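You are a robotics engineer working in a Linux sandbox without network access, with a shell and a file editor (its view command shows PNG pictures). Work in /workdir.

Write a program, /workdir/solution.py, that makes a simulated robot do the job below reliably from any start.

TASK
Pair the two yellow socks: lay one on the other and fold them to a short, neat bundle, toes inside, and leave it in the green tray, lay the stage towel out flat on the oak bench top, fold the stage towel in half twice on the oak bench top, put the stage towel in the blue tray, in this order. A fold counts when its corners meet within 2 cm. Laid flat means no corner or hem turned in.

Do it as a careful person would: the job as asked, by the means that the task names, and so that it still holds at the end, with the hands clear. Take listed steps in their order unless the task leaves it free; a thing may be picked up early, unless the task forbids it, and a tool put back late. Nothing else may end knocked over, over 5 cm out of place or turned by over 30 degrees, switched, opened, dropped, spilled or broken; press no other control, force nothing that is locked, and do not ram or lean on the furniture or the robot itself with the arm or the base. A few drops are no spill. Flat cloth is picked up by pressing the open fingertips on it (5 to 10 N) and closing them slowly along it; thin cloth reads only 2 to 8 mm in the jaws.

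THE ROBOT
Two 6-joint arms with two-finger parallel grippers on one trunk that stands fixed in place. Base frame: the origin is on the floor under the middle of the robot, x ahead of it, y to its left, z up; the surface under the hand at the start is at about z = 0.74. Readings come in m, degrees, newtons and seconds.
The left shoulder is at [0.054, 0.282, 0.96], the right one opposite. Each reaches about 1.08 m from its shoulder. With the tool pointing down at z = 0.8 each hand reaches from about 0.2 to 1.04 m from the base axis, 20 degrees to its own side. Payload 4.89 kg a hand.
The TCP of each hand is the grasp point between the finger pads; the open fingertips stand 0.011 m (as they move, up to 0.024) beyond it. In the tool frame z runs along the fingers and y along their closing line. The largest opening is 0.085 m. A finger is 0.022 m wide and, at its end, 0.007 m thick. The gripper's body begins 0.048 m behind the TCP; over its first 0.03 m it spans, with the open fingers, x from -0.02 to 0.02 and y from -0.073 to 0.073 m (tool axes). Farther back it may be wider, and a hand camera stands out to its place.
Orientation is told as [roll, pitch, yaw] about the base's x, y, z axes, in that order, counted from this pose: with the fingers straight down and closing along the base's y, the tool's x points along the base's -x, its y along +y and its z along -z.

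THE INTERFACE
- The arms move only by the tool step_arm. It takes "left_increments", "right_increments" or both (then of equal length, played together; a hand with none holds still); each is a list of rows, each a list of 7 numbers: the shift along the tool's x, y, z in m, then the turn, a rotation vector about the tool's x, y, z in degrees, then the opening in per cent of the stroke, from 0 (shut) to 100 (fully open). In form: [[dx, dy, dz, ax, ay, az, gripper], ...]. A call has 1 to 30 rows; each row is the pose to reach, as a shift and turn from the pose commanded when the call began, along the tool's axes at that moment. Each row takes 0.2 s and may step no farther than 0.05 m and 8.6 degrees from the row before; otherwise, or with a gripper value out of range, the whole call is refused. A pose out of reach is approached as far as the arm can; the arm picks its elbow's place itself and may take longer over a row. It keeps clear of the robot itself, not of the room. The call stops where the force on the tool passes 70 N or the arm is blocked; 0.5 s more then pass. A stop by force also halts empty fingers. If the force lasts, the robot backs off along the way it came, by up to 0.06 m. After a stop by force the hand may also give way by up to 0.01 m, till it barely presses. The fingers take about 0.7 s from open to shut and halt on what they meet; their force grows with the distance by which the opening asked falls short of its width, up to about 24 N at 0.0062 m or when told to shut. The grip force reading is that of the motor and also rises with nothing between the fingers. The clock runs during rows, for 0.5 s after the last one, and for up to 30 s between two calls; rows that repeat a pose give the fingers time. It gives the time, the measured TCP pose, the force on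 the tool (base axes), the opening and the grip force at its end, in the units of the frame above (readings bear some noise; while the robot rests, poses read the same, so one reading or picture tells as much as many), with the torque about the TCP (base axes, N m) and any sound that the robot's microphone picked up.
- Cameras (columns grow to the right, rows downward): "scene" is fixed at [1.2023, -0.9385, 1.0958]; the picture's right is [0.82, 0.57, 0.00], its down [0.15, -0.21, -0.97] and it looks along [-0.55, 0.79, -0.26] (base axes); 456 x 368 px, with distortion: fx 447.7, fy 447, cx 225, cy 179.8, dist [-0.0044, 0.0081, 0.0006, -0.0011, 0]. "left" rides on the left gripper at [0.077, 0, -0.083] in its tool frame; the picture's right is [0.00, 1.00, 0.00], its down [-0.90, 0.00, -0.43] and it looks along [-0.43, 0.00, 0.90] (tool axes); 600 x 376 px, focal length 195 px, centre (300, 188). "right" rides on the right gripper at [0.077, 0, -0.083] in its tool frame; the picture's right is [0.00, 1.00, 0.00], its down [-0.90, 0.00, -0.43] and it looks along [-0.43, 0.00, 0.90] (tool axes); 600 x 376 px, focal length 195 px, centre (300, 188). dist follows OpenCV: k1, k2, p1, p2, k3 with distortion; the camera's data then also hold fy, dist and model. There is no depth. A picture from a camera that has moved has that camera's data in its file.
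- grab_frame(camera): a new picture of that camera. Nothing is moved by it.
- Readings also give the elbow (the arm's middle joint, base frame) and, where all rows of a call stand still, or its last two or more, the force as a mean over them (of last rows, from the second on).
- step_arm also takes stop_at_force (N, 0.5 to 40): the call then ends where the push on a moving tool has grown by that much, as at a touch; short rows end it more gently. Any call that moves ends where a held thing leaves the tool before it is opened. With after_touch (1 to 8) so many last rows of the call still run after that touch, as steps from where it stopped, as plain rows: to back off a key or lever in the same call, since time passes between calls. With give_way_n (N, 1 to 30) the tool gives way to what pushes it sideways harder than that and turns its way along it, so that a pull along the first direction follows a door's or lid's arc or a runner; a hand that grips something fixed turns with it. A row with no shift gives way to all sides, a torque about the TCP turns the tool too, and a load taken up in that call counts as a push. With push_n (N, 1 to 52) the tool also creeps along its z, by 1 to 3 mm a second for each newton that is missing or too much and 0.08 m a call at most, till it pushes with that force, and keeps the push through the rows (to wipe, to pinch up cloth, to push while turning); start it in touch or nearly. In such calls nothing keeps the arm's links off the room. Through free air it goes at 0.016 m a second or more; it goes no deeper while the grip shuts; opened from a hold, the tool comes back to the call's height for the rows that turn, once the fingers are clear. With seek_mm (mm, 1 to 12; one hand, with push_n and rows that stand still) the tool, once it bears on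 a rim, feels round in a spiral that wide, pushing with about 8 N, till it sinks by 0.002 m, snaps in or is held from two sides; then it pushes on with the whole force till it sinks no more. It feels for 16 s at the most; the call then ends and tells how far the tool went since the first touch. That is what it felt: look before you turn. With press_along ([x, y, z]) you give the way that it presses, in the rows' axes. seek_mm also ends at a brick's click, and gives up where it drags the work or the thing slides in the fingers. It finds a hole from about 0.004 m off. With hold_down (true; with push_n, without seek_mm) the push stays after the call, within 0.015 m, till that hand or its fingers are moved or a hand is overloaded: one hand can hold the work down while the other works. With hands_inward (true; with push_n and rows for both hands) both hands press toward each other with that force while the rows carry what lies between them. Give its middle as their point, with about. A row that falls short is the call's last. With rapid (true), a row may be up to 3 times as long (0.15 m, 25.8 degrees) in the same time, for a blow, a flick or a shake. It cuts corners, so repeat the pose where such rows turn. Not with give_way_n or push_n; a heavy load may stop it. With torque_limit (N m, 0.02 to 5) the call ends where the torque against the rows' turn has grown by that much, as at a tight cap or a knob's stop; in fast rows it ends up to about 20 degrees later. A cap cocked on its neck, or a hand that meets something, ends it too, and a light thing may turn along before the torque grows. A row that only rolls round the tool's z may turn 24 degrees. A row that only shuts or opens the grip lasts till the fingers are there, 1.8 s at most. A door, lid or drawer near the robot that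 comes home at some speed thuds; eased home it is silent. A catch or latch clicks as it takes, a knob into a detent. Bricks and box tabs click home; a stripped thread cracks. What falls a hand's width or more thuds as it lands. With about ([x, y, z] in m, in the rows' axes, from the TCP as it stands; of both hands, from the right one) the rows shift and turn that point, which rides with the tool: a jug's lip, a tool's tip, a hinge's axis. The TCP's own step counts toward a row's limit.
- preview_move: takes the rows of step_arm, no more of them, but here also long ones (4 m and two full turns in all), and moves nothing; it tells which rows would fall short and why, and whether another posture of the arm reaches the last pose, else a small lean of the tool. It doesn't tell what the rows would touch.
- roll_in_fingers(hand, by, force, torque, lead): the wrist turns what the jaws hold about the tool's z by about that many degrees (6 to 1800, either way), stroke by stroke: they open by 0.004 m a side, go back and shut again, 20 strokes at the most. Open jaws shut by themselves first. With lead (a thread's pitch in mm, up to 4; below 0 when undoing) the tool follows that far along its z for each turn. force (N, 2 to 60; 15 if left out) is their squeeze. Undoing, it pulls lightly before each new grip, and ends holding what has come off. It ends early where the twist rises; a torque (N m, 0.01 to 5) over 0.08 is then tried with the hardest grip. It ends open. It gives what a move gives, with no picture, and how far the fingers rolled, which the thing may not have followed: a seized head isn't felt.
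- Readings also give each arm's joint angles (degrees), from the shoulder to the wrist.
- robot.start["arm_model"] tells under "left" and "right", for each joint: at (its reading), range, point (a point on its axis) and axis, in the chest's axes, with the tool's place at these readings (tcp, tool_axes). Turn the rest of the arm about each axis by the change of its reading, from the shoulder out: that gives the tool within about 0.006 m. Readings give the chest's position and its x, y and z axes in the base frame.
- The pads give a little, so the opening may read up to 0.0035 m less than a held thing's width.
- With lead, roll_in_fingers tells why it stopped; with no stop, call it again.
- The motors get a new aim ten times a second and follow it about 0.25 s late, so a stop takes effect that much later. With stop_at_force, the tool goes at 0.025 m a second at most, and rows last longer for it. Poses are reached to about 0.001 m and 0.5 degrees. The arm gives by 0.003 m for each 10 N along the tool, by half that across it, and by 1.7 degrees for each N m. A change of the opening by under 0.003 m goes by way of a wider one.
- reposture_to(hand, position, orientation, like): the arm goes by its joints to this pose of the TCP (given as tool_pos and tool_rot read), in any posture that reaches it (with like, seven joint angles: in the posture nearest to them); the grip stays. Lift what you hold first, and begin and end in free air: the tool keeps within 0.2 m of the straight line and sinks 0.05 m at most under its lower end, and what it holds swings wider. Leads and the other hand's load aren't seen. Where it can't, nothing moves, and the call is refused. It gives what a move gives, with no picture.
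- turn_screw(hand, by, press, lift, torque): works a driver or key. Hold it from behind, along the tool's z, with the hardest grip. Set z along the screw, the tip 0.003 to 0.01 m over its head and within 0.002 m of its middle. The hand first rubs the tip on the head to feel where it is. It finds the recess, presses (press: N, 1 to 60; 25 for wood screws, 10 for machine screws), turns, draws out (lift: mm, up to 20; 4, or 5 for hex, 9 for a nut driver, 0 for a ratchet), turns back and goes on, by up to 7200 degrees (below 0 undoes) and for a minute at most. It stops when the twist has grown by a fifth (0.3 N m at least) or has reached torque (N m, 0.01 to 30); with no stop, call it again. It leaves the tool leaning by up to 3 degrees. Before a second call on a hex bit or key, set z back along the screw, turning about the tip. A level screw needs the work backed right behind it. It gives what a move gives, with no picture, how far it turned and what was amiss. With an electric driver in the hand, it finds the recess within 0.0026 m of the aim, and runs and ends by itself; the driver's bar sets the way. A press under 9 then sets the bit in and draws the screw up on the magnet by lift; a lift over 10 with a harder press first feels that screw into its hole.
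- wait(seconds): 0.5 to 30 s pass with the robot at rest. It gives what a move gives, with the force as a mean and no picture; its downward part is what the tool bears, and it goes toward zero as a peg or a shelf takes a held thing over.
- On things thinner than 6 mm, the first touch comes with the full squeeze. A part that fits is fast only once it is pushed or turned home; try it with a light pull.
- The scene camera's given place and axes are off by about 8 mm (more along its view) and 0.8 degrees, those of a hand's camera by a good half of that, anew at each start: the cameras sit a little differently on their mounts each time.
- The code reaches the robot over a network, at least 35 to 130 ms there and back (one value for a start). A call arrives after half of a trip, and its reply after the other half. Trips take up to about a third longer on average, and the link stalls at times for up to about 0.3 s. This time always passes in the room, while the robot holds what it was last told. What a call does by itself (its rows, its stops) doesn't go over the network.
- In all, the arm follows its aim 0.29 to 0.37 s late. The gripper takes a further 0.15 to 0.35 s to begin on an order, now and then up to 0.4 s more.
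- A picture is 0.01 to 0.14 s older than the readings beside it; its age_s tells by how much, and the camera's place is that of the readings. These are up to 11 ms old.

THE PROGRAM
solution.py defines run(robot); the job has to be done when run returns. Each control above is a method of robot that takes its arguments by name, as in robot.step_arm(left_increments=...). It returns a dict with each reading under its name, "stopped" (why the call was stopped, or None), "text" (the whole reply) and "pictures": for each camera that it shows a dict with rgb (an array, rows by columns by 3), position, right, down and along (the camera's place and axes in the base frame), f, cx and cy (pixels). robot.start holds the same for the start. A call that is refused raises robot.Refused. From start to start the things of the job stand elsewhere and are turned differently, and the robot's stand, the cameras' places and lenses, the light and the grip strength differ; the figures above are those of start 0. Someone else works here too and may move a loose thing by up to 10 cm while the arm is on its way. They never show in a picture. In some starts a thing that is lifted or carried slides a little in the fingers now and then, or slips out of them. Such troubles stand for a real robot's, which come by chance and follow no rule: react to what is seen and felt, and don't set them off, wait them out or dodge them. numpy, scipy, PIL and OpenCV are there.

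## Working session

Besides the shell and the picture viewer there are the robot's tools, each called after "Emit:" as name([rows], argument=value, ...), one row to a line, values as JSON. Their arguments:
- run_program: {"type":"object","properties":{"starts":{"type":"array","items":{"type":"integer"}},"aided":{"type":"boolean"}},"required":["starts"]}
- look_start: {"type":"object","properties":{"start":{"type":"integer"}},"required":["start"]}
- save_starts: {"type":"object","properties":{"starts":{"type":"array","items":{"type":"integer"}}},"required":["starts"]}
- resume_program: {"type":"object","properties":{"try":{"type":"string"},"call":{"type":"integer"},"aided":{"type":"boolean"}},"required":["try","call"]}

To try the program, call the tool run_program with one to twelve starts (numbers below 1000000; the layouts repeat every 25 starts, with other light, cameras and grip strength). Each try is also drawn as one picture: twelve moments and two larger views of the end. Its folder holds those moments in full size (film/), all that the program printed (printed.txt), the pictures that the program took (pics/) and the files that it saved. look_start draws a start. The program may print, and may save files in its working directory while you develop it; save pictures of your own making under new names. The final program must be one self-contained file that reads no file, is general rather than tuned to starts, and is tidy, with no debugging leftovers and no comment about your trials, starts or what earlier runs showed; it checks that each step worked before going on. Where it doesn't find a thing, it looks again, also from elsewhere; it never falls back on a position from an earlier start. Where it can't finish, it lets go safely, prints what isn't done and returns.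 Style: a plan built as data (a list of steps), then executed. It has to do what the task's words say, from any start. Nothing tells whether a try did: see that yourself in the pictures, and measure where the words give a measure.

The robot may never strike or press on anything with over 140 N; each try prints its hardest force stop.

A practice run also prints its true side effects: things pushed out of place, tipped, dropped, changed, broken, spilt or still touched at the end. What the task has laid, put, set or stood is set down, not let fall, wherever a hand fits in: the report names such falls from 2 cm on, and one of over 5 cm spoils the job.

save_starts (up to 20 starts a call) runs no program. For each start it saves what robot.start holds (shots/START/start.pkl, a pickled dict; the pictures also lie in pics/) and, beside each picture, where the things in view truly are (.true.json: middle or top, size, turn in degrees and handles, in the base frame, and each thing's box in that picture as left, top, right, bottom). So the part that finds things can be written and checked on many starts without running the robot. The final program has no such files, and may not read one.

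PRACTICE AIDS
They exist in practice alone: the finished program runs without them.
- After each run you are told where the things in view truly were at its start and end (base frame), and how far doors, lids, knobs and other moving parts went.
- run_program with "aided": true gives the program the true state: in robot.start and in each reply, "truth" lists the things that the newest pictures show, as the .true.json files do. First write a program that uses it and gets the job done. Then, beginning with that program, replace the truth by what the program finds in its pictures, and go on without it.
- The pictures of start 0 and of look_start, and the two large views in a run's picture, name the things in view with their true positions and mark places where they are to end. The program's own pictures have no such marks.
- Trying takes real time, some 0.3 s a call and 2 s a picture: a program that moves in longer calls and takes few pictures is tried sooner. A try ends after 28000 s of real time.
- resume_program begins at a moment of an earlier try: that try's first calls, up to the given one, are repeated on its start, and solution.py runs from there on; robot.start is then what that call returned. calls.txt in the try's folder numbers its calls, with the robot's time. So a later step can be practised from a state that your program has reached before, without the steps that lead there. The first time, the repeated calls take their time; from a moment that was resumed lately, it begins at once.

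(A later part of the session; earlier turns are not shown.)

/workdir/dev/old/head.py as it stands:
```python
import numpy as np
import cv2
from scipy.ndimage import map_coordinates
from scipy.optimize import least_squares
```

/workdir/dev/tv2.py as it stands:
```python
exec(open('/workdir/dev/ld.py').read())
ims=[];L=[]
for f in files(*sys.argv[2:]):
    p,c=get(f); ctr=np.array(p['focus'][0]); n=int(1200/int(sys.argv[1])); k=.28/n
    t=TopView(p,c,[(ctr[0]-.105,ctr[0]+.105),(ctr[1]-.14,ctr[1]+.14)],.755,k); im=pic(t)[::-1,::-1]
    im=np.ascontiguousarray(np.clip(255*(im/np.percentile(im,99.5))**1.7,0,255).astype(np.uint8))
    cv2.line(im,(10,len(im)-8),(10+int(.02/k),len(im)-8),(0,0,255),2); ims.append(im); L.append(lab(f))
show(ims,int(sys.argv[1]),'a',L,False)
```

```bash
cd /workdir/dev; cat head.py motion.py prim.py
```

```text
"""Pairs two socks into a bundle, lays a towel out flat, folds it twice, and puts both in their trays."""

from collections import namedtuple
from copy import copy
from itertools import product

import cv2
import numpy as np
from scipy.ndimage import map_coordinates
from scipy.optimize import least_squares
from scipy.spatial.transform import Rotation

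HANDS = ("left", "right")
ARM_BASE = {"left": np.array([0.06, 0.42]), "right": np.array([0.06, -0.42])}
FULL_GAP = 0.085
BENCH = 0.74
BENCH_X = (0.5, 1.3)
LEFTWARD = {"left": 1, "right": -1}


class Setback(Exception):
    """A move or a grasp did not go as planned."""


# ---------------------------------------------------------------- geometry

def unit(v):
    return np.asarray(v, float) / max(np.linalg.norm(v), 1e-9)


def way(degrees):
    return np.array([np.cos(np.radians(degrees)), np.sin(np.radians(degrees))])


def heading(v):
    return float(np.degrees(np.arctan2(v[1], v[0])))


def wrap(degrees, period=360.0):
    return (degrees + period / 2) % period - period / 2


def left_of(v):
    return np.array([-v[1], v[0]])


def dist(a, b):
    return float(np.linalg.norm(np.asarray(a) - np.asarray(b)))


class Pose:
    """A hand's pose, told by its fingertips.

    xy is the middle between the tips and z their lowest point. side is the heading of the camera's side of the
    hand, lean a level vector that points where the tips lean (its length in degrees), and gap the opening.
    """

    def __init__(self, xy, z, side=180.0, lean=(0.0, 0.0), gap=0.0):
        self.xy, self.z, self.side = np.array(xy, float), float(z), float(side)
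        self.lean, self.gap = np.array(lean, float), float(gap)

    def but(self, **changes):
        return Pose(**{**vars(self), **changes})

    def toward(self, other, t):
        return Pose(**{k: v + (vars(other)[k] - v) * t for k, v in vars(self).items()})

    def axes(self):
        upright = np.column_stack([[*way(self.side), 0], [*way(self.side - 90), 0], [0, 0, -1]])
        return Rotation.from_rotvec([self.lean[1], -self.lean[0], 0], degrees=True).as_matrix() @ upright

    def tcp(self):
        axes = self.axes()
        length = np.sqrt(0.0572 ** 2 - (self.gap / 2 - 0.005) ** 2) * 0.93 - 0.0292
        corner = 0.011 * abs(axes[2, 0]) + (self.gap / 2 + 0.006) * abs(axes[2, 1])
        return np.array([*self.xy, self.z + corner]) - axes[:, 2] * length

    @staticmethod
    def of(hand, tcp, axes, gap):
        lean = unit(axes[:2, 2]) * np.degrees(np.arccos(np.clip(-axes[2, 2], -1, 1)))
        upright = Rotation.from_rotvec([-lean[1], lean[0], 0], degrees=True).as_matrix() @ axes
        pose = Pose((0, 0), 0, wrist_side(hand, tcp[:2], heading(upright[:, 0])), lean, gap)
        shift = tcp - pose.tcp()
        return pose.but(xy=shift[:2], z=shift[2])


def arm_heading(hand, xy):
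    """Heading of the upright plane in which the arm lies when its wrist is over xy."""
    span = np.asarray(xy) - ARM_BASE[hand]
    return heading(span) + (1 if hand == "left" else -1) * np.degrees(np.arcsin(0.134 / np.linalg.norm(span)))


def wrist_side(hand, xy, side):
    """The same heading, counted within the wrist's range of turn."""
    plane = arm_heading(hand, xy)
    return plane + (side - plane) % 360


def overreach(hand, pose):
    """How far the wrist lies beyond the comfortable length of upper arm and forearm."""
    along = pose.axes()[:, 2]
    wrist = pose.tcp() - 0.242 * along
    plane = way(arm_heading(hand, wrist[:2]))
    link = unit(np.cross(along, [*left_of(plane), 0]))
    joint = wrist - 0.1 * link
    return np.hypot((joint[:2] - ARM_BASE[hand]) @ plane, joint[2] - 0.96) - 0.806


def in_reach(hand, pose, direction=None, most=48.0):
    """The pose, leaning just as much more as the arm needs to get there, up to most degrees in all."""
    if overreach(hand, pose) <= 0:
        return pose
    direction = unit(pose.xy - ARM_BASE[hand]) if direction is None else direction
    already = pose.lean @ direction
    low, high = 0.0, max(0.0, np.sqrt(max(0.0, most ** 2 - pose.lean @ pose.lean + already ** 2)) - already)
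    for _ in range(12):
        middle = (low + high) / 2
        if overreach(hand, pose.but(lean=pose.lean + direction * middle)) > 0:
            low = middle
        else:
            high = middle
    return pose.but(lean=pose.lean + direction * high)


# ---------------------------------------------------------------- arms

class Arms:
    """Moves the hands through poses in the base frame and keeps the latest readings."""

    def __init__(self, robot):
        self.robot, self.reading = robot, robot.start
        self.pose, self.doubt = {}, {}
        for hand in HANDS:
            self.pose[hand] = self.measured(hand, min(FULL_GAP, self.gap(hand)))
            self.doubt[hand] = 0

    def gap(self, hand):
        return self.reading[hand + "_finger_gap"]

    def holds(self, hand):
        return self.pose[hand].gap == 0 and self.gap(hand) > 0.0011

    def force(self, hand):
        return np.array(self.reading.get(hand + "_mean force", self.reading[hand + "_wrist_force"]))

    def measured(self, hand, gap):
        turn = Rotation.from_euler("xyz", self.reading[hand + "_tool_rot"], degrees=True).as_matrix()
        return Pose.of(hand, np.array(self.reading[hand + "_tool_pos"]), turn @ np.diag([-1.0, 1, -1]), gap)

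    def rows(self, legs, pace):
        """Cuts legs ({hand: pose}, with an optional pace or count of rows) into rows that step_arm accepts."""
        now = {hand: self.pose[hand] for hand in HANDS if any(hand in leg for leg in legs)}
        rows = []
        for leg in legs:
            goal = {hand: leg.get(hand, now[hand]) for hand in now}
            count = max([leg.get("rows", 1)] + [
                int(np.ceil(dist([*now[h].xy, now[h].z], [*goal[h].xy, goal[h].z]) / leg.get("pace", pace) - 1e-6))
                for h in now])
            for _ in range(6):
                cut = [{h: in_reach(h, now[h].toward(goal[h], i / count)) for h in now} for i in range(count + 1)]
                excess = max(max(dist(a[h].tcp(), b[h].tcp()) / 0.048,
                                 np.degrees(Rotation.from_matrix(a[h].axes().T @ b[h].axes()).magnitude()) / 8.3)
                             for a, b in zip(cut, cut[1:]) for h in now)
                if excess <= 1:
                    break
                count = int(np.ceil(count * min(excess, 8 if count < 10 else 1.5)))
            else:
                raise Setback("no smooth way to the pose")
            rows += cut[1:]
            now = goal
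        return rows

    def increments(self, rows):
        arguments = {}
        for hand in rows[0]:
            origin, axes = self.pose[hand].tcp(), self.pose[hand].axes()
            arguments[hand + "_increments"] = [
                [*map(float, axes.T @ (row[hand].tcp() - origin)),
                 *map(float, Rotation.from_matrix(axes.T @ row[hand].axes()).as_rotvec(degrees=True)),
                 float(np.clip(row[hand].gap / FULL_GAP * 100, 0, 100))] for row in rows]
        return arguments

    def move(self, *legs, pace=0.045, **options):
        """Goes through the legs; a pace is the fingertips' travel in one row."""
        rows = self.rows(legs, pace)
        while rows:
            count = min(30, self.under_half_turn(rows))
            part, rows = rows[:count], rows[count:]
            self.reading = self.robot.step_arm(**self.increments(part), **options)
            stopped = self.reading["stopped"] or ("out of reach" in self.reading["text"] and "out of reach")
            note(self, part, options)  # dev
            for hand, pose in part[-1].items():
                self.track(hand, pose, stopped, "push_n" in options)
            if stopped and "stop_at_force" in options:
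                return
            if stopped:
                raise Setback(stopped)

    def reaches(self, *legs):
        """Whether the arms get through these poses, clear of each other."""
        rows = [{hand: in_reach(hand, pose) for hand, pose in leg.items()} for leg in legs]
        return "short" not in self.robot.preview_move(**self.increments(rows))["text"]

    def under_half_turn(self, rows):
        for i, row in enumerate(rows):
            if any(abs(pose.side - self.pose[hand].side) > 165 for hand, pose in row.items()):
                return max(i, 1)
        return len(rows)

    def track(self, hand, asked, stopped, pushed):
        """Keeps the commanded pose, from which step_arm counts, also where the robot has changed it."""
        seen = self.measured(hand, asked.gap)
        seen.side = asked.side + wrap(seen.side - asked.side)
        if stopped:
            seen.side = wrist_side(hand, seen.xy, seen.side)
            self.pose[hand], self.doubt[hand] = seen, 3
        elif pushed:
            self.pose[hand], self.doubt[hand] = asked.but(z=seen.z - 0.0003 * self.force(hand)[2]), 2
        elif self.doubt[hand] and np.linalg.norm(self.force(hand)) < 2.5:
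            self.pose[hand] = asked.toward(seen, 0.6)
            self.doubt[hand] -= 1
        else:
            self.pose[hand] = asked


# ---------------------------------------------------------------- handling cloth

def hand_skin(pose):
    """Points on the outside of a gripper and its camera."""
    half, axes = pose.gap / 2, pose.axes()
    heights = np.arange(0, 0.125, 0.008)
    steps = [0, 0.035, 0.05, 0.065, 0.085, 0.12]
    wide = np.interp(heights, steps, [half + 0.008, half + 0.014, half + 0.028, max(half + 0.03, 0.055), 0.073, 0.073])
    deep = np.interp(heights, steps, [0.011, 0.011, 0.014, 0.02, 0.025, 0.04])
    points = [[a * d, b * w, 0.02 - h] for h, w, d in zip(heights, wide, deep)
              for a in (-1, 1) for b in np.linspace(-1, 1, 9)]
    points += [[x, y, -0.068 + 0.45 * max(x - 0.077, 0)] for x in np.arange(0.03, 0.101, 0.007) for y in (-0.022, 0, 0.022)]
    return pose.tcp() + np.array(points) @ axes.T


Bite = namedtuple("Bite", "inset opening roll")


class Grip:
    """A way to take an edge: the inner finger pins the cloth while the outer one scoops the edge up against it.

    out points from the cloth across its edge, flip tells on which side the camera is, and lean is added to
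    the bite's own roll.
    """

    def __init__(self, hand, edge, out, bite, flip, lean=(0.0, 0.0)):
        self.hand, self.edge, self.out, self.bite = hand, edge, out, bite
        start = Pose(edge + out * (bite.opening / 2 - bite.inset), BENCH, wrist_side(hand, edge, heading(out) + 90 * flip),
                     lean - out * bite.roll, bite.opening)
        along = left_of(out) * np.sign(left_of(out) @ (edge - ARM_BASE[hand]))
        self.open = in_reach(hand, start, along, 40)
        self.shut = self.open.but(xy=edge + out * (0.15 * bite.opening - bite.inset), gap=0.0)

    def room(self, boxes):
        return min(box.clearance(hand_skin(pose)) for box in boxes for pose in (self.open, self.shut))


def facing(pose, out):
    """The camera's heading, nearest to the present one, at which the jaws close along out."""
    return pose.side + wrap(heading(out) + 90 - pose.side, 180)


class Workplace:
    """The robot at the bench: what it knows of the boxes there, and its ways to look at and handle cloth."""

    def __init__(self, robot):
        self.robot, self.arms = robot, Arms(robot)
        self.cameras = {hand: Camera() for hand in HANDS}
        self.boxes, self.middle, self.front = {}, 0.0, None
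        self.focus, self.sight, self.pair = None, None, None
        self.wary, self.towel_out = True, False

    # looking

    def picture(self, hand):
        return {**self.robot.grab_frame(camera=hand)["pictures"][hand], "gap": self.arms.gap(hand)}

    def parked(self, hand):
        return Pose((0.55, self.middle + 0.42 * LEFTWARD[hand]), 1.05, 180)

    def rise(self):
        if min(pose.z for pose in self.arms.pose.values()) < 0.85:
            return [{hand: pose.but(z=max(pose.z, 0.86)) for hand, pose in self.arms.pose.items()}]
        return []

    def stand_back(self):
        self.arms.move(*self.rise(), {hand: self.parked(hand) for hand in HANDS})

    def go_over(self, hand, spot, height, side=180.0, gap=0.0):
        """Brings a hand's camera to that height over the spot, and the other hand out of the way."""
        other = HANDS[hand == "left"]
        pose = Pose(np.array(spot) - way(side) * (0.077 - 0.16 * height), BENCH + height - 0.1, side, gap=gap)
        for back in np.arange(0, 0.2, 0.01):
            viewpoint = pose.but(xy=pose.xy - unit(pose.xy - ARM_BASE[hand]) * back)
            if np.radians(np.linalg.norm(in_reach(hand, viewpoint).lean)) * (height - 0.1) <= back:
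                break
        self.arms.move(*self.rise(), {hand: viewpoint, other: self.parked(other)}, {"rows": 1})
        if any(self.arms.holds(h) for h in HANDS):
            raise Setback("cloth has clung to the fingers")

    def view(self, hand, spot, reach, z):
        ahead = np.clip([spot[0] - reach, spot[0] + reach], self.front - 0.025, self.front + 0.53)
        return TopView(self.picture(hand), self.cameras[hand], (ahead, (spot[1] - reach, spot[1] + reach)), z)

    def cloth_in(self, top, kind):
        """Where socks, the towel on the bench or the towel in its basket show in a view."""
        if kind == "socks":
            return top.coloured("sock")
        if kind == "heap":
            within = copy(top)
            within.seen = top.seen & (self.boxes["basket"].outside(top.grid) < -0.008)
            return towel_in(within, "grey")[0]
        top.hide(self.boxes["basket"])
        return towel_in(top, "oak")[0]

    def expect(self, spot, height, z=BENCH + 0.003, lengthwise=False):
        """Notes where the next look should begin."""
        self.focus, self.sight = (np.array(spot, float), height, z, lengthwise), None

    def find(self, kind, least):
        """A view that shows the cloth whole, and the cloth in it; it looks from elsewhere as long as needed."""
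        if self.sight and self.sight[0] is self.arms.reading:
            return self.sight[1:]
        spot, height, z, lengthwise = self.focus
        elsewhere = [(0.8, self.middle + y) for y in (0.0, -0.35, 0.3)] if kind != "heap" else [spot + (0, 0.1)]
        best = None
        for _ in range(4):
            hand = "left" if spot[1] > 0.0 or kind == "heap" else "right"
            self.go_over(hand, spot, height, 180 - 90 * LEFTWARD[hand] * lengthwise)
            top = self.view(hand, spot, 0.36, z)
            cloth = self.cloth_in(top, kind)
            parts = [part for part in parts_of(cloth) if top.area(part) > least]
            if not parts and (best or not elsewhere):
                break
            if not parts:
                spot, height = np.array(elsewhere.pop(0)), 0.52
                continue
            cloth = np.any(parts[:2 if kind == "socks" else 1], axis=0)
            log("find", kind, spot, height, "area", top.area(cloth), "cut", top.cut_off(cloth))  # dev
            if best is None or top.area(cloth) > best[0].area(best[1]):
                best = top, cloth
            if top.cut_off(cloth) < 0.12 or height > 0.5:
                break
            spot, height = top.grid[cloth].mean(axis=0), height + 0.08
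        if best is None:
            raise Setback(f"no {kind} in sight")
        self.focus, self.sight = (best[0].grid[best[1]].mean(axis=0), height, z, lengthwise), (self.arms.reading, *best)
        return best

    def confirm(self, grip, kind, top, cloth):
        """Makes sure, from right above, that the cloth still lies where it was seen."""
        if not self.wary:
            return
        close = self.view(grip.hand, grip.edge, 0.08, top.z)
        differs = self.cloth_in(close, kind) != (top.at(cloth, close.grid) > 0.5)
        both = close.seen & (top.at(top.seen, close.grid) > 0.99) & (np.linalg.norm(close.grid - grip.edge, axis=-1) < 0.065)
        log("confirm", (differs & both).sum() / max(both.sum(), 1), close.area(both))  # dev
        if (differs & both).sum() > 0.2 * both.sum():
            raise Setback("the cloth has been moved")

    # handling

    def fits(self, grip):
        return overreach(grip.hand, grip.open) < 0.002 and grip.room(self.boxes.values()) > 0.004

    def best(self, grips, side):
        """Of the grips that fit, the one with the most room, the least lean and the camera nearest to that side."""
        def cost(grip):
            return (np.linalg.norm(grip.open.lean + grip.out * grip.bite.roll) + 0.3 * abs(grip.open.side - side)
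                    - 2 * grip.bite.roll - 1500 * min(grip.room(self.boxes.values()), 0.014))

        return min(filter(self.fits, grips), key=cost, default=None)

    def hover(self, *grips, z=0.86):
        goal = {hand: self.parked(hand) for hand in HANDS} | {grip.hand: grip.open.but(z=z) for grip in grips}
        self.arms.move(*self.rise(), goal, {"rows": 1})

    def pinch(self, grips, floor, least, force=7.0):
        """Presses the open fingertips down, closes them slowly, and checks that each holds at least so much."""
        def each(pose, z):
            return {grip.hand: getattr(grip, pose).but(z=z) for grip in grips}

        arms, z = self.arms, floor + 0.003
        arms.move(each("open", floor + 0.03), {**each("open", z), "pace": 0.014})
        if max(arms.force(grip.hand)[2] for grip in grips) > 16:
            raise Setback("the fingers met something above the cloth")
        wiggle = {hand: pose.but(side=pose.side + 1) for hand, pose in each("shut", z).items()}
        arms.move({**each("open", z), "rows": 3}, {**each("shut", z), "rows": 6}, wiggle, each("shut", z), push_n=force)
        arms.move({**each("shut", z + 0.012), "rows": 2})
        if min(arms.gap(grip.hand) for grip in grips) < least:
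            raise Setback("the pinch missed")

    def eased(self, hands):
        """The poses in which these hands, which must still hold the cloth, no longer press on it."""
        arms = self.arms
        if not all(arms.holds(hand) for hand in hands):
            raise Setback("the cloth has slipped out")
        return {h: arms.pose[h].but(z=arms.pose[h].z + 0.00045 * max(arms.force(h)[2] - 1.5, 0)) for h in hands}

    def release(self, outs, opening, sweep, rise=0.002):
        """Opens the jaws a little and strokes the held edge down flat, outward, without pressing on it."""
        arms, start = self.arms, self.eased(outs)

        def each(along, up, gap=opening):
            return {h: pose.but(xy=pose.xy + outs[h] * along, z=pose.z + up, gap=gap) for h, pose in start.items()}

        arms.move({**each(opening / 2 - 0.002, 0), "rows": 3}, {"rows": 1}, {**each(sweep, rise), "rows": 3},
                  {**each(sweep + 0.004, rise + 0.012, opening + 0.026), "rows": 3}, {"rows": 2}, each(sweep + 0.005, 0.07, opening + 0.026))

    def unpinch(self, outs, opening):
        """Draws the outer finger away, so that the held edge drops flat while the inner finger stays where it is."""
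        loose = {h: pose.but(gap=self.arms.gap(h) + 0.007) for h, pose in self.eased(outs).items()}
        wide = {h: pose.but(xy=pose.xy + outs[h] * (opening - pose.gap) / 2, gap=opening) for h, pose in loose.items()}
        self.arms.move(loose, {"rows": 2})
        self.arms.move({**wide, "rows": 5}, {"rows": 2}, {h: pose.but(z=pose.z + 0.07) for h, pose in wide.items()}, pace=0.025)

    def slide(self, hand, pose, shift):
        """Gathers a handful of rumpled cloth and slides it along."""
        arms, other = self.arms, HANDS[hand == "left"]
        arms.move(*self.rise(), {hand: pose.but(z=0.88), other: self.parked(other)}, {hand: pose.but(z=pose.z + 0.04)})
        arms.move({hand: pose.but(z=pose.z + 0.003)}, pace=0.005, stop_at_force=5.0)
        shut = arms.pose[hand].but(z=arms.pose[hand].z + 0.003, gap=0.0)
        arms.move({hand: shut, "rows": 6}, {"rows": 2})
        there = shut.but(xy=shut.xy + shift, z=shut.z + 0.008)
        arms.move({hand: shut.but(z=there.z)}, {hand: there}, {"rows": 1}, {hand: there.but(gap=0.06), "rows": 3}, {"rows": 3},
                  {hand: there.but(z=0.88, gap=0.06), "pace": 0.04}, pace=0.015)

    def nudge(self, spot, shift, floor):
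        """Slides flat cloth along under a shut fingertip."""
        hand = min(HANDS, key=lambda h: dist(spot, ARM_BASE[h]))
        other, pose = HANDS[hand == "left"], Pose(spot, floor + 0.003, wrist_side(hand, spot, 180))
        pose = max((pose.but(side=side) for side in (180, 135, 225, 90, 270)), key=lambda p: min(0.015, *(
            box.clearance(hand_skin(in_reach(hand, p.but(xy=p.xy + s)))) for box in self.boxes.values() for s in (0, shift))))
        self.arms.move(*self.rise(), {hand: pose.but(z=0.86), other: self.parked(other)}, {hand: pose.but(z=floor + 0.03)},
                       {hand: pose, "pace": 0.014})
        self.arms.move({hand: pose, "rows": 3}, {hand: pose.but(xy=spot + shift)}, {"rows": 1}, pace=0.01, push_n=4.0)

    def press(self, start, end, layers):
        """Dabs along a crease, which has the cloth on its left, so that it keeps its fold."""
        along, legs = unit(end - start), []
        for spot in np.linspace(start + along * 0.014, end - along * 0.014, round(dist(start, end) / 0.027)):
            above = Pose(spot + left_of(along) * 0.007, BENCH + 0.045, 225 + wrap(heading(along) - 225, 180))
            legs += [{"right": above}, {"right": above.but(z=BENCH + 0.001 + 0.0015 * layers), "pace": 0.015},
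                     {"rows": 2}, {"right": above, "pace": 0.03}]
        self.arms.move(*self.rise(), {"left": self.parked("left"), "right": legs[0]["right"].but(z=0.86)}, *legs)
        self.expect(self.focus[0], 0.33, BENCH + 0.003 * layers)

    def let_go(self):
        """Sets down whatever the hands hold, and lifts them clear."""
        arms = self.arms
        held = {hand: arms.pose[hand] for hand in HANDS if arms.holds(hand)}
        if any(pose.z > BENCH + 0.05 for pose in held.values()):
            shift = (0.85, self.middle) - np.mean([pose.xy for pose in held.values()], axis=0)
            high = max(pose.z for pose in held.values()) + 0.03
            arms.move({h: p.but(xy=p.xy + shift - (0.25, 0), z=high) for h, p in held.items()}
                      | {h: self.parked(h) for h in HANDS if h not in held},
                      {h: p.but(xy=p.xy + shift, z=BENCH + 0.02) for h, p in held.items()})
        opened = {hand: pose.but(gap=max(pose.gap, 0.03)) for hand, pose in arms.pose.items()}
        arms.move({**opened, "rows": 4}, {hand: pose.but(z=max(pose.z, 0.86)) for hand, pose in opened.items()})
```

```bash
cd /workdir/dev; sed -n 255,365p job.py
```

```text
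    return band[band[:, 0].argmax()]


def fold_heels(place):
    """Folds the heel end over the toes, first drawing the pair within reach of the hand that serves the tray."""
    top, cloth, own = see_pair(place)
    pair, end = place.pair, far_end(own, 0.015)
    draw = min(np.arange(0, 0.13, 0.02), key=lambda d: max(dist(pair.point((0.09 + d, 0)), ARM_BASE["right"]), 0.96))
    hand = min(HANDS, key=lambda h: max(dist(pair.point((u + draw, 0)), ARM_BASE[h]) for u in (0.0, end[0])))
    grip = place.best((Grip(hand, pair.point(end), pair.way(20), Bite(0.04, 0.06, roll), flip)
                       for roll, flip in product((12, 6), (1, -1))), 180)
    if not grip:
        raise Setback("no way to take the heels")
    place.hover(grip)
    place.confirm(grip, "socks", top, cloth)
    place.pinch([grip], BENCH + 0.004, 0.0055 if place.wary else 0.0011)
    held = place.arms.pose[hand]
    if draw:
        place.arms.move({hand: held.but(xy=held.xy + pair.way(0) * (draw + 0.005))}, pace=0.02)
    place.expect(pair.point((0.08 + draw, 0)), 0.28, BENCH + 0.015)
    turn_over(place, hand, Pose(pair.point((0.04 + draw, 0)), BENCH + 0.028, facing(held, pair.way(175))), pair.way(175), 0.028)


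def socks_bundled(place):
    length, width = np.ptp(see_pair(place)[2], axis=0)
    return GOOD if length < 0.16 and width < 0.15 else BAD


def stow_bundle(place):
    """Takes the bundle by its closed end and lays it in the green tray."""
    top, cloth, own = see_pair(place)
    pair = place.pair
    end = far_end(own, np.mean(own[own[:, 0] > own[:, 0].max() - 0.03, 1]))
    grip = place.best((Grip("right", pair.point(end), pair.way(0), Bite(0.045, 0.065, roll), flip)
                       for roll, flip in product((12, 6), (1, -1))), 180)
    if not grip:
        raise Setback("no way to take the bundle")
    place.hover(grip)
    place.confirm(grip, "socks", top, cloth)
    place.pinch([grip], BENCH + 0.004, 0.005, 9.0)
    stow(place, grip, end[0], "green", np.sign(grip.out[1]), 0.026)


def bundle_stowed(place):
    top, cloth = place.find("socks", 0.003)
    outline = top.outline(cloth)
    log("bundle", 2 * Box(outline, 0).half, place.boxes["green"].outside(outline).max())  # dev
    return GOOD if lies_in(place.boxes["green"], outline) else BAD


# ---------------------------------------------------------------- the towel

HEM_BITE = Bite(0.028, 0.04, 6)
HALF_LENGTH = TOWEL_LENGTH / 2
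Hold = namedtuple("Hold", "beside bite side lean short", defaults=(0.0, 0.0))


def see_sheet(place):
    sheet = Sheet(*place.find("towel", 0.012))
    log("sheet", sheet.corners, "sides", sheet.sides, "size", sheet.size, "blunt", sheet.bluntness, "area", sheet.area)  # dev
    return sheet


def short_edge(place, kind, floor):
    """A view of the towel, and the open corners at the ends of a short edge: for the left hand and for the right."""
    basket = place.boxes["basket"]
    for offset, height in (((-0.01, -0.05), 0.42), ((0.04, 0.0), 0.48), ((0.02, -0.12), 0.4)):
        place.expect((basket.centre if kind == "heap" else np.array([0.81, place.middle])) + offset, height, floor)
        top, cloth = place.find(kind, 0.012)
        corners = find_corners(top, cloth, towel_in(top, "oak")[1])
        log("corners", [(c.xy, c.score, c.mirror, heading(c.long)) for c in corners])  # dev
        pairs = [(a, b) for a, b in product(corners, corners)
                 if a.mirror < b.mirror and 0.2 < dist(a.xy, b.xy) < 0.32 and -30 < heading(a.xy - b.xy) < 140
                 and min(a.short @ unit(b.xy - a.xy), b.short @ unit(a.xy - b.xy)) > 0.7]
        if pairs:
            return top, cloth, max(pairs, key=lambda pair: pair[0].score + pair[1].score)
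    raise Setback("no two corners of the towel lie open")


def corner_grip(place, hand, corner, skews, nods):
    """A grip on the long edge beside a corner that clears the boxes, or None."""
    for skew in skews:
        grip = place.best((Grip(hand, corner.xy + corner.long * 0.014, way(heading(-corner.short) + skew), bite,
                                LEFTWARD[hand], -corner.long * nod)
                           for bite, nod in product((HEM_BITE, Bite(0.028, 0.037, 3)), nods)), 90)
        if grip:
            log("grip", hand, grip.room(place.boxes.values()), grip.open.lean, grip.bite, skew)  # dev
            return grip
    return None


def corner_grips(place, corners, skews):
    """Grips for both hands, the left one leaning so far that its arm keeps well clear of the right one; or None."""
    right = corner_grip(place, "right", corners[1], skews, (0, 8))
    for nods in ((0, 12, 24), (12, 24), (24,)):
        left = right and corner_grip(place, "left", corners[0], skews, nods)
        if left and place.arms.reaches(*[{"left": left.open.but(xy=left.open.xy - (0, 0.025), z=z),
                                          "right": right.open.but(z=z)} for z in (0.87, 0.81, 0.75)]):
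            return [left, right]
    return None


def shift_towel(place, heart, corners, floor):
    """Takes the towel by its middle and slides it to where the hands have room at those corners."""
    ends, basket = np.array([corner.xy for corner in corners]), place.boxes["basket"]
    if place.towel_out:
        shift = (0.8, place.middle) - ends.mean(axis=0)
    else:
        own, free = (ends - basket.centre) @ basket.axes.T, basket.half - (0.088, 0.07)
        shift = (np.maximum(-free - own.min(axis=0), 0) - np.maximum(own.max(axis=0) - free, 0)) @ basket.axes
    inward = unit(sum(corner.long for corner in corners))
```

```bash
cd /workdir/dev; cat towelsee.py; cat lg.sh; ls /workdir/tries 2>/dev/null | tail -15; ls /workdir; python3 tv2.py 4 '046_start*/v*_cyb*'
```

```text
# ---------------------------------------------------------------- towel

TOWEL_WIDTH, TOWEL_LENGTH, STRIPE_INSET = 0.298, 0.436, 0.037


class Corner:
    """A corner of the towel that lies open, with the ways inward along its short and its long edge."""

    def __init__(self, xy, turn, mirror, score=0.0):
        self.xy, self.mirror, self.score = np.array(xy), mirror, score
        self.short, self.long = way(turn), way(turn + 90 * mirror)


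def towel_in(top, ground):
    """The towel's shape against the given ground, and its red stripes."""
    stripes = (top.red > -0.04) & (top.yellow < -0.2) & (top.red - top.yellow > 0.3) & top.seen
    if ground == "grey":
        cloth = (top.yellow > top.grey() + 0.045) & (top.yellow < -0.12)
    else:
        tint = top.red + top.yellow
        cloth = (tint < -0.3) & (top.red > -0.33) & (top.light > -0.9)
        no_glare = top.tidy(stripes | cloth & ((tint < -0.39) & (top.yellow < -0.24) | (top.light < 0)), 0.004, 0.004)
        cloth &= cv2.dilate(no_glare.astype(np.uint8), disc(round(0.004 / top.cell))) > 0
    return top.tidy(cloth | stripes, 0.004, 0.004), stripes


def find_corners(top, cloth, stripes):
    """Places where two edges meet squarely and a stripe runs beside one of them, the surest first."""
    size = int(0.07 / top.cell)
    offsets = np.stack(np.meshgrid(*[np.arange(-size, size + 1) * top.cell] * 2, indexing="ij"), -1)
    ground, cloth, stripes = (m.astype(np.float32) for m in (top.seen & ~cloth, cloth, stripes))
    poses, best, index = [], np.zeros(cloth.shape, np.float32), np.zeros(cloth.shape, int)

    def share(values, stencil):
        return cv2.filter2D(values, -1, stencil.astype(np.float32) / stencil.sum(), borderType=cv2.BORDER_CONSTANT)

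    for mirror in (1, -1):
        for turn in range(0, 360, 6):
            a, b = offsets @ way(turn), offsets @ way(turn + 90 * mirror)
            near, depth = (a < 0.055) & (b < 0.04), np.minimum(a, b)
            score = (share(cloth, near & (depth > 0) & (depth < 0.01)) * share(ground, near & (depth < 0) & (depth > -0.01))) ** 2
            score *= np.clip(0.3 + 1.5 * share(stripes, near & (b > 0) & (np.abs(a - STRIPE_INSET) < 0.007)), 0, 1)
            index[score > best] = len(poses)
            best = np.maximum(best, score)
            poses.append((turn, mirror))
    corners = []
    while len(corners) < 4 and best.max() > 0.45:
        spot = np.unravel_index(best.argmax(), best.shape)
        corners.append(Corner(top.grid[spot], *poses[index[spot]], best[spot]))
        best[np.linalg.norm(top.grid - top.grid[spot], axis=-1) < 0.04] = 0
    return corners


def sharpened(outline, corner):
    """Where the straight edges on both sides of a rounded corner of an outline meet."""
    index = int(np.linalg.norm(outline - corner, axis=1).argmin())
    lines = []
    for sense in (1, -1):
        run = outline[(index + sense * np.arange(min(40, len(outline) // 4))) % len(outline)]
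        run = run[np.abs(np.linalg.norm(run - corner, axis=1) - 0.03) < 0.021]
        if len(run) < 5:
            return np.array(corner)
        dx, dy, x, y = cv2.fitLine(run.astype(np.float32), cv2.DIST_L2, 0, 0.01, 0.01).ravel()
        lines.append((-dy, dx, dx * y - dy * x))
    normals, offsets = np.array(lines)[:, :2], np.array(lines)[:, 2]
    if abs(np.linalg.det(normals)) < 0.7:
        return np.array(corner)
    meeting = np.linalg.solve(normals, offsets)
    return meeting if dist(meeting, corner) < 0.015 else np.array(corner)


class Sheet:
    """The towel's outline on the bench. Its corners run near right, far right, far left, near left."""

    def __init__(self, top, mask):
        self.outline, self.area = top.outline(mask), top.area(mask)
        frame = Box(self.outline, 0)
        self.centre, self.axes, self.size = frame.centre, frame.axes, 2 * frame.half
        own = (self.outline - self.centre) @ self.axes.T
        tips = [self.outline[(own @ d).argmax()] for d in ((-1, -1), (1, -1), (1, 1), (-1, 1))]
        self.corners = np.array([sharpened(self.outline, tip) for tip in tips], float)
        self.sides = np.linalg.norm(np.roll(self.corners, -1, axis=0) - self.corners, axis=1)
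        self.bluntness = max(dist(tip, frame.point(*np.sign((tip - self.centre) @ self.axes.T))) for tip in tips)

    def excess(self, ahead, across):
        """By how much the sides are longer than they should be."""
        return self.sides - [ahead, across, ahead, across]

    def edge(self, spot, out):
        """The point of the outline that lies that way from a spot within it."""
        offsets = self.outline - spot
        return self.outline[np.where(np.abs(offsets @ left_of(out)) < 0.003, offsets @ out, -1).argmax()]
#!/bin/sh
# lg.sh dir [from-pattern] : condensed log
awk -v p="${2:-==}" '$0~p{f=1} f' /workdir/runs/$1/log.txt | grep -v '^look' | awk '/TRUE/{k=$0; if(k==a||k==b) next; b=a; a=k} {print}' | sed -e 's/ e\[[^]]*\]//g' -e 's/\([[ -]\)0\./\1./g' | cut -c1-260
__pycache__
dev
pics
runs
shots
solution.py
start0
view
```

View /workdir/view/a.png

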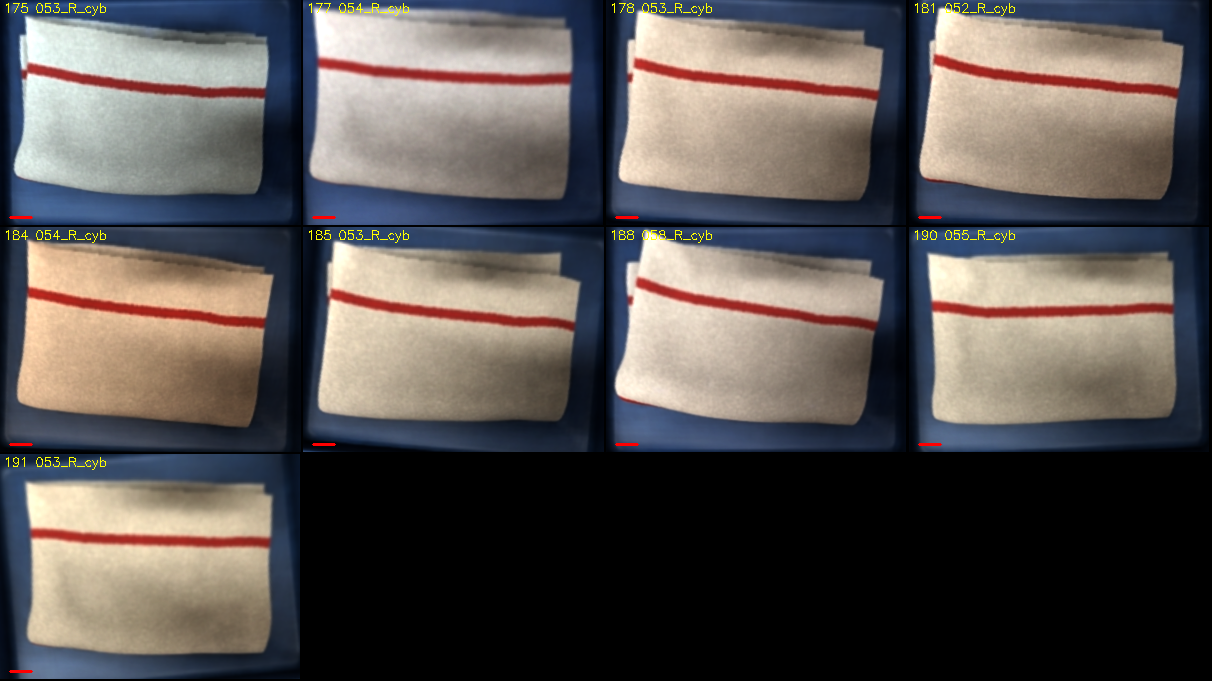

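```bash
cd /workdir/dev; sed -n 365,395p job.py; cat tv2.py cz.py cv.py; cat devkit.py
```

```text
    inward = unit(sum(corner.long for corner in corners))
    shift = unit(shift + 0.002 * inward) * np.clip(1.4 * np.linalg.norm(shift), 0.03, 0.09)
    pose = Pose(heart + inward * 0.01, floor, 180 + wrap(heading(inward) - 90, 180), gap=0.075)
    log("shift", heart, shift)  # dev
    place.slide("left", pose, shift)


def take_corners(place):
    """Pinches the towel by both ends of a short edge, first sliding it away from walls that leave no room."""
    arms = place.arms
    kind, floor = ("towel", BENCH + 0.002) if place.towel_out else ("heap", BENCH + 0.007)
    for skews in ((0,), (0, -15, 15), (0, -15, 15), (0, -15, 15, -28)):
        top, cloth, corners = short_edge(place, kind, floor)
        grips = corner_grips(place, corners, skews)
        if grips:
            break
        shift_towel(place, top.grid[cloth].mean(axis=0), corners, floor)
    else:
        raise Setback("no room to take the towel")
    arms.move(*place.rise(), {"left": grips[0].open.but(z=0.87), "right": arms.pose["right"].but(side=grips[1].open.side)})
    place.hover(*grips, z=0.87)
    place.confirm(grips[1], kind, top, cloth)
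    place.pinch(grips, floor, 0.0011)


def spread_towel(place):
    """Lets the towel hang from a short edge before the bench, and draws it up over the front edge."""
    arms, width = place.arms, TOWEL_WIDTH - 2 * HEM_BITE.inset + 0.004
    take_corners(place)
    middle, turn = (arms.pose["left"].xy + arms.pose["right"].xy) / 2, heading(arms.pose["left"].xy - arms.pose["right"].xy)
    front, lane = place.front, np.mean(free_strip(place))
exec(open('/workdir/dev/ld.py').read())
ims=[];L=[]
for f in files(*sys.argv[2:]):
    p,c=get(f); ctr=np.array(p['focus'][0]); n=int(1200/int(sys.argv[1])); k=.28/n
    t=TopView(p,c,[(ctr[0]-.105,ctr[0]+.105),(ctr[1]-.14,ctr[1]+.14)],.755,k); im=pic(t)[::-1,::-1]
    im=np.ascontiguousarray(np.clip(255*(im/np.percentile(im,99.5))**1.7,0,255).astype(np.uint8))
    cv2.line(im,(10,len(im)-8),(10+int(.02/k),len(im)-8),(0,0,255),2); ims.append(im); L.append(lab(f))
show(ims,int(sys.argv[1]),'a',L,False)
# cz.py out cols half z which globs : zoom on a corner of the packet
exec(open('/workdir/dev/ld.py').read())
out,cols,h,z,which=sys.argv[1],int(sys.argv[2]),float(sys.argv[3]),float(sys.argv[4]),int(sys.argv[5])
ims=[];L=[]; N=int(1200/cols)
for f in files(*sys.argv[6:]):
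    p,c=get(f); ctr=np.array(p['focus'][0]); eye=c.frame(p)[0]
    if 'NEAR' in __import__('os').environ: ctr=eye[:2]
    t=TopView(p,c,[(ctr[0]-.25,ctr[0]+.25),(ctr[1]-.25,ctr[1]+.25)],z,.002)
    m=parts_of(towel_in(t,'oak')[0]); g=t.grid[m[0]]
    d=np.array(((-1, -1), (1, -1), (1, 1), (-1, 1))[which]); ctr=g[(g@d).argmax()]-d*h*.3
    t=TopView(p,c,[(ctr[0]-h,ctr[0]+h),(ctr[1]-h,ctr[1]+h)],z,2*h/N); im=pic(t)[::-1,::-1][:N,:N]
    im=np.ascontiguousarray(np.clip(255*(im/np.percentile(im,99.5))**1.7,0,255).astype(np.uint8))
    cv2.line(im,(10,N-8),(10+int(.02*N/2/h),N-8),(0,0,255),2)
    cv2.putText(im,'%.2f %.2f'%tuple((eye[:2]-ctr)/(eye[2]-z)),(N-80,N-6),0,.4,(0,255,255),1)
    ims.append(im); L.append(lab(f))
show(ims,cols,out,L,False)
# cv.py out cols half cell z globs : top views centred on the cloth
exec(open('/workdir/dev/ld.py').read())
out,cols,half,cell,z=sys.argv[1],int(sys.argv[2]),float(sys.argv[3]),float(sys.argv[4]),float(sys.argv[5])
ims=[];L=[]
for f in files(*sys.argv[6:]):
    p,c=get(f); ctr=np.array(p['focus'][0])
    t=TopView(p,c,[(ctr[0]-.2,ctr[0]+.2),(ctr[1]-.2,ctr[1]+.2)],z,.004)
    m=parts_of(towel_in(t,'oak')[0] if 'towel' in f or 'press' in f else t.coloured('sock'))
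    if m: g=t.grid[m[0]]; ctr=(g.min(0)+g.max(0))/2
    t=TopView(p,c,[(ctr[0]-half,ctr[0]+half),(ctr[1]-half,ctr[1]+half)],z,cell); im=pic(t)
    im=np.clip(255*(im/np.percentile(im,99.5))**1.7,0,255).astype(np.uint8)
    for x in np.arange(.5,1.2,.05):
        for y in np.arange(-.8,.7,.05): cv2.drawMarker(im,tuple(map(int,px(t,(x,y)))),(255,60,0),0,3)
    ims.append(im); L.append(lab(f)+' %.2f %.2f'%tuple(ctr))
show(ims,cols,out,L)


# ---- development only
import os, pickle, time
_log = open("log.txt", "w")
def _f(v):
    if isinstance(v, np.ndarray): return np.round(v.astype(float), 3).tolist()
    if isinstance(v, (float, np.floating)): return round(float(v), 3)
    if isinstance(v, dict): return {k: _f(x) for k, x in v.items()}
    if isinstance(v, (list, tuple)): return [_f(x) for x in v]
    return v
def log(*a): print(*map(_f, a), file=_log, flush=True)
def start_no(): return int(os.getcwd().split("start")[-1].split("_")[0])
WATCH = 3000
_t = [time.time()]
def note(self, part, options):
    r = self.reading; now = time.time()
    f = lambda v, n=1: np.round(v, n).tolist()
    log(f"[{r['t']:.1f} +{now-_t[0]:.0f}] n{len(part)}", options or '', r["stopped"] or '', *[
        f"{h[0]}: {f([*p.xy, p.z], 3)} s{p.side:.0f} l{f(p.lean, 0)} e{f((np.array(r[h+'_tool_pos']) - p.tcp()) * 1000)} F{f(self.force(h))} gap {self.gap(h)*1000:.1f}" for h, p in part[-1].items()])
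    _t[0] = now
    extra = [l for l in r["text"].split("\n") if not l.startswith(("t:", "left_", "right_", "chest", "left joints", "right joints", "stopped in"))]
    if extra: log("   NOTE", extra)
_n = [0]
_tag = [""]
def things(t, name): return [x for x in t or [] if x["name"] == name]
def truth_line(t, say=""):
    for q in things(t, "stage towel" if "towel" in _tag[0] or "press" in _tag[0] else "yellow sock"):
        C = np.array(q["corners"]); m = C[:, :2].mean(0); C = C[np.argsort([(heading(c[:2] - m) + 180) % 360 for c in C])]
        log("   TRUE", say, q["centre"], C, "top", q["top_z"], "sides", np.linalg.norm((np.roll(C, -1, 0) - C)[:, :2], axis=1))
def peek(place, say): truth_line(place.arms.reading.get("truth"), say)
def snap(place, cam, tag="", **more):
    r = place.robot.grab_frame(camera=cam)
    p = r["pictures"][cam]; _n[0] += 1
    pickle.dump(dict(p, truth=r.get("truth"), **more), open(f"v{_n[0]:03d}_{cam}_{tag}.pkl", "wb"))
    log("look", _n[0], cam, tag); truth_line(r.get("truth"))
    return p
def _picture(self, hand):
    p = snap(self, hand, _tag[0], shift=self.cameras[hand].shift, oak=self.cameras[hand].oak, gap=self.arms.gap(hand), focus=self.focus)
    return {**p, "gap": self.arms.gap(hand)}
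Workplace.picture = _picture
def tag(t): _tag[0] = t; log("==", t)
def closeup(place, t):
    was = _tag[0]; tag("cy" + t); place.expect(place.focus[0], 0.25, place.focus[2])
    sheet = Sheet(*place.find("towel", 0.012)); focus = place.focus
    c = sheet.corners[1]; place.focus = (c,) + focus[1:]; tag("cu" + t)
    place.go_over("right", c + (0.02, -0.125), 0.145, 270); place.picture("right")
    tag(was); place.focus = focus
_run = run
def run(robot):
    import signal
    def _out(*a): raise KeyboardInterrupt("watchdog")
    signal.signal(signal.SIGALRM, _out); signal.alarm(WATCH)
    globals().get("main", _run)(robot)
```

```bash
cd /workdir/dev; ./lg.sh 046_start180 '==' | head -70
```

```text
== find_boxes
[2.5 +4] n9   l: [.8, .37, 1.22] s180 l[3.0, -.0] F[-.5, -1.1, .1] gap .0 r: [.8, -.37, 1.22] s180 l[3.0, .0] F[-.1, .0, -.1] gap .1
   TRUE  [.681, -.034, .742] [[.634, -.23, .742], [.713, -.213, .745], [.783, .126, .744], [.722, .135, .745]] top .749 sides [.081, .346, .062, .375]
   TRUE  [.939, -.092, .743] [[.911, -.272, .746], [.99, -.288, .742], [.894, .075, .743], [.834, .065, .746]] top .75 sides [.081, .375, .061, .346]
[6.7 +10] n14   l: [.797, -.069, .89] s180 l[.0, .0] F[-.5, .2, -.4] gap 84.9 r: [.55, -.489, 1.05] s180 l[.0, .0] F[-.4, -.1, .3] gap .1
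[10.5 +8] n13   l: [.55, .351, 1.05] s180 l[.0, .0] F[-.3, .2, .3] gap .1 r: [.797, -.069, .89] s180 l[.0, .0] F[-.2, .1, .2] gap 85.1
[12.7 +5] n5   l: [.55, .351, 1.05] s180 l[.0, .0] F[1.2, -.3, .2] gap .1 r: [.657, -.069, .89] s180 l[.0, .0] F[-.6, .1, -.3] gap .0
front .553
{'basket': [[.832, .342], [.471, .336], -1.591], 'blue': [[.691, -.475], [.227, .286], 3.576], 'green': [[.938, -.426], [.166, .198], 7.765]} [[-.0, -.001, -.009], [-.007, -.004, .004]]
VERDICT find the trays and the basket good
== stack_socks
[15.1 +6] n8   l: [.55, .351, 1.05] s180 l[.0, .0] F[.0, .6, .1] gap .1 r: [.764, -.086, 1.18] s180 l[4.0, 2.0] F[-.1, .2, -.2] gap .0
find socks [.81, -.069] .54 area .068 cut .0
socks [[[.278, .171], -52.653, 1, .001], [[.948, -.275], 78.682, 1, .002]] 1.982
effort 21.064 False
[19.5 +8] n14   l: [.835, .043, .88] s285 l[6.0, 2.0] F[.1, .5, .8] gap 34.5 r: [.913, -.25, .88] s105 l[6.0, 2.0] F[-.1, .2, .2] gap 35.8
confirm .024 .013
[21.3 +6] n5   l: [.835, .043, .745] s285 l[6.0, 2.0] F[-.2, -.4, .2] gap 34.5 r: [.913, -.25, .745] s105 l[6.0, 2.0] F[-.4, -.2, .9] gap 35.8
[24.2 +24] n11 {'push_n': 7.0}  l: [.847, .046, .745] s285 l[6.0, 2.0] F[-.9, -.4, 6.6] gap 2.6 r: [.925, -.247, .745] s105 l[6.0, 2.0] F[-1.2, -.6, 8.6] gap 2.2
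[25.5 +11] n2   l: [.847, .046, .757] s285 l[6.0, 2.0] F[.8, -.1, .5] gap 2.6 r: [.925, -.247, .757] s105 l[6.0, 2.0] F[-.1, .2, -.6] gap 2.2
[30.4 +50] n28   l: [.511, -.111, .92] s333 l[.0, .0] F[.4, -.5, -.7] gap 2.6 r: [.24, .024, .92] s153 l[.0, .0] F[.1, -.4, .1] gap 2.2
   NOTE ['left hand out of reach, approached as far as the arm can: row 20 (row 20: the arm would meet the other arm; short by .013 m and 1.0 degrees)']
TROUBLE lay one sock on the other out of reach
VERDICT lay one sock on the other None
[32.3 +19] n9   l: [.939, -.07, .76] s318 l[19.0, -10.0] F[.5, -.7, -.3] gap 2.6 r: [.761, -.068, .76] s139 l[-.0, .0] F[-.8, -.3, -.5] gap 2.2
   NOTE ['right hand out of reach, approached as far as the arm can: row 6 (row 6: the arm would meet the other arm; short by .026 m and .0 degrees)']
TROUBLE let go out of reach
== stack_socks
[36.8 +51] n19   l: [.55, .351, 1.05] s180 l[.0, .0] F[23.1, -43.6, 12.4] gap 6.9 r: [.764, -.086, 1.18] s180 l[4.0, 2.0] F[-22.9, 44.3, -12.9] gap 2.2
TROUBLE lay one sock on the other cloth has clung to the fingers
VERDICT lay one sock on the other None
[41.1 +48] n18   l: [.743, .149, .76] s180 l[.0, .0] F[19.4, -37.4, -.7] gap 5.8 r: [.957, -.288, .76] s180 l[4.0, 2.0] F[-19.6, 37.0, 1.0] gap 2.2
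[45.0 +52] n7   l: [.743, .149, .86] s180 l[.0, .0] F[.7, .1, .0] gap 29.9 r: [.957, -.288, .86] s180 l[4.0, 2.0] F[-.3, -.6, -.7] gap 29.7
== stack_socks
[48.1 +9] n11   l: [.55, .351, 1.05] s180 l[.0, .0] F[-.4, .3, -1.2] gap .0 r: [.764, -.086, 1.18] s180 l[4.0, 2.0] F[.0, .1, .2] gap .0
   TRUE  [.674, -.023, .742] [[.643, -.221, .742], [.721, -.201, .745], [.747, .152, .746], [.689, .148, .741]] top .75 sides [.081, .354, .058, .372]
   TRUE  [.756, .1, .758] [[.712, .054, .747], [.783, .041, .75], [.826, .112, .746], [.692, .172, .753]] top .787 sides [.072, .083, .147, .12]
find socks [.81, -.069] .54 area .041 cut .0
socks [[[.685, -.206], 107.819, -1, .003]] 1.193
TROUBLE lay one sock on the other the socks do not lie flat
VERDICT lay one sock on the other None
[50.5 +6] n5   l: [.55, .35, 1.051] s180 l[.0, .0] F[-.5, .4, -.4] gap 30.3 r: [.765, -.085, 1.18] s180 l[4.0, 2.0] F[.8, .3, .4] gap 30.3
== stack_socks
[52.2 +2] n2   l: [.55, .351, 1.05] s180 l[.0, .0] F[.1, -.1, -.1] gap .4 r: [.764, -.086, 1.18] s180 l[4.0, 2.0] F[.9, -.3, .0] gap .0
find socks [.81, -.069] .54 area .041 cut .0
socks [[[.685, -.206], 107.786, -1, .003]] 1.193
TROUBLE lay one sock on the other the socks do not lie flat
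VERDICT lay one sock on the other None
[55.5 +6] n5   l: [.55, .351, 1.05] s180 l[.0, .0] F[-.2, -.4, .0] gap 29.9 r: [.764, -.086, 1.18] s180 l[4.0, 2.0] F[-.1, -.6, .3] gap 29.9
[58.6 +5] n11   l: [.55, .351, 1.05] s180 l[.0, .0] F[-.4, .4, .6] gap .1 r: [.55, -.489, 1.05] s180 l[.0, .0] F[-.1, .1, -.7] gap .1
```

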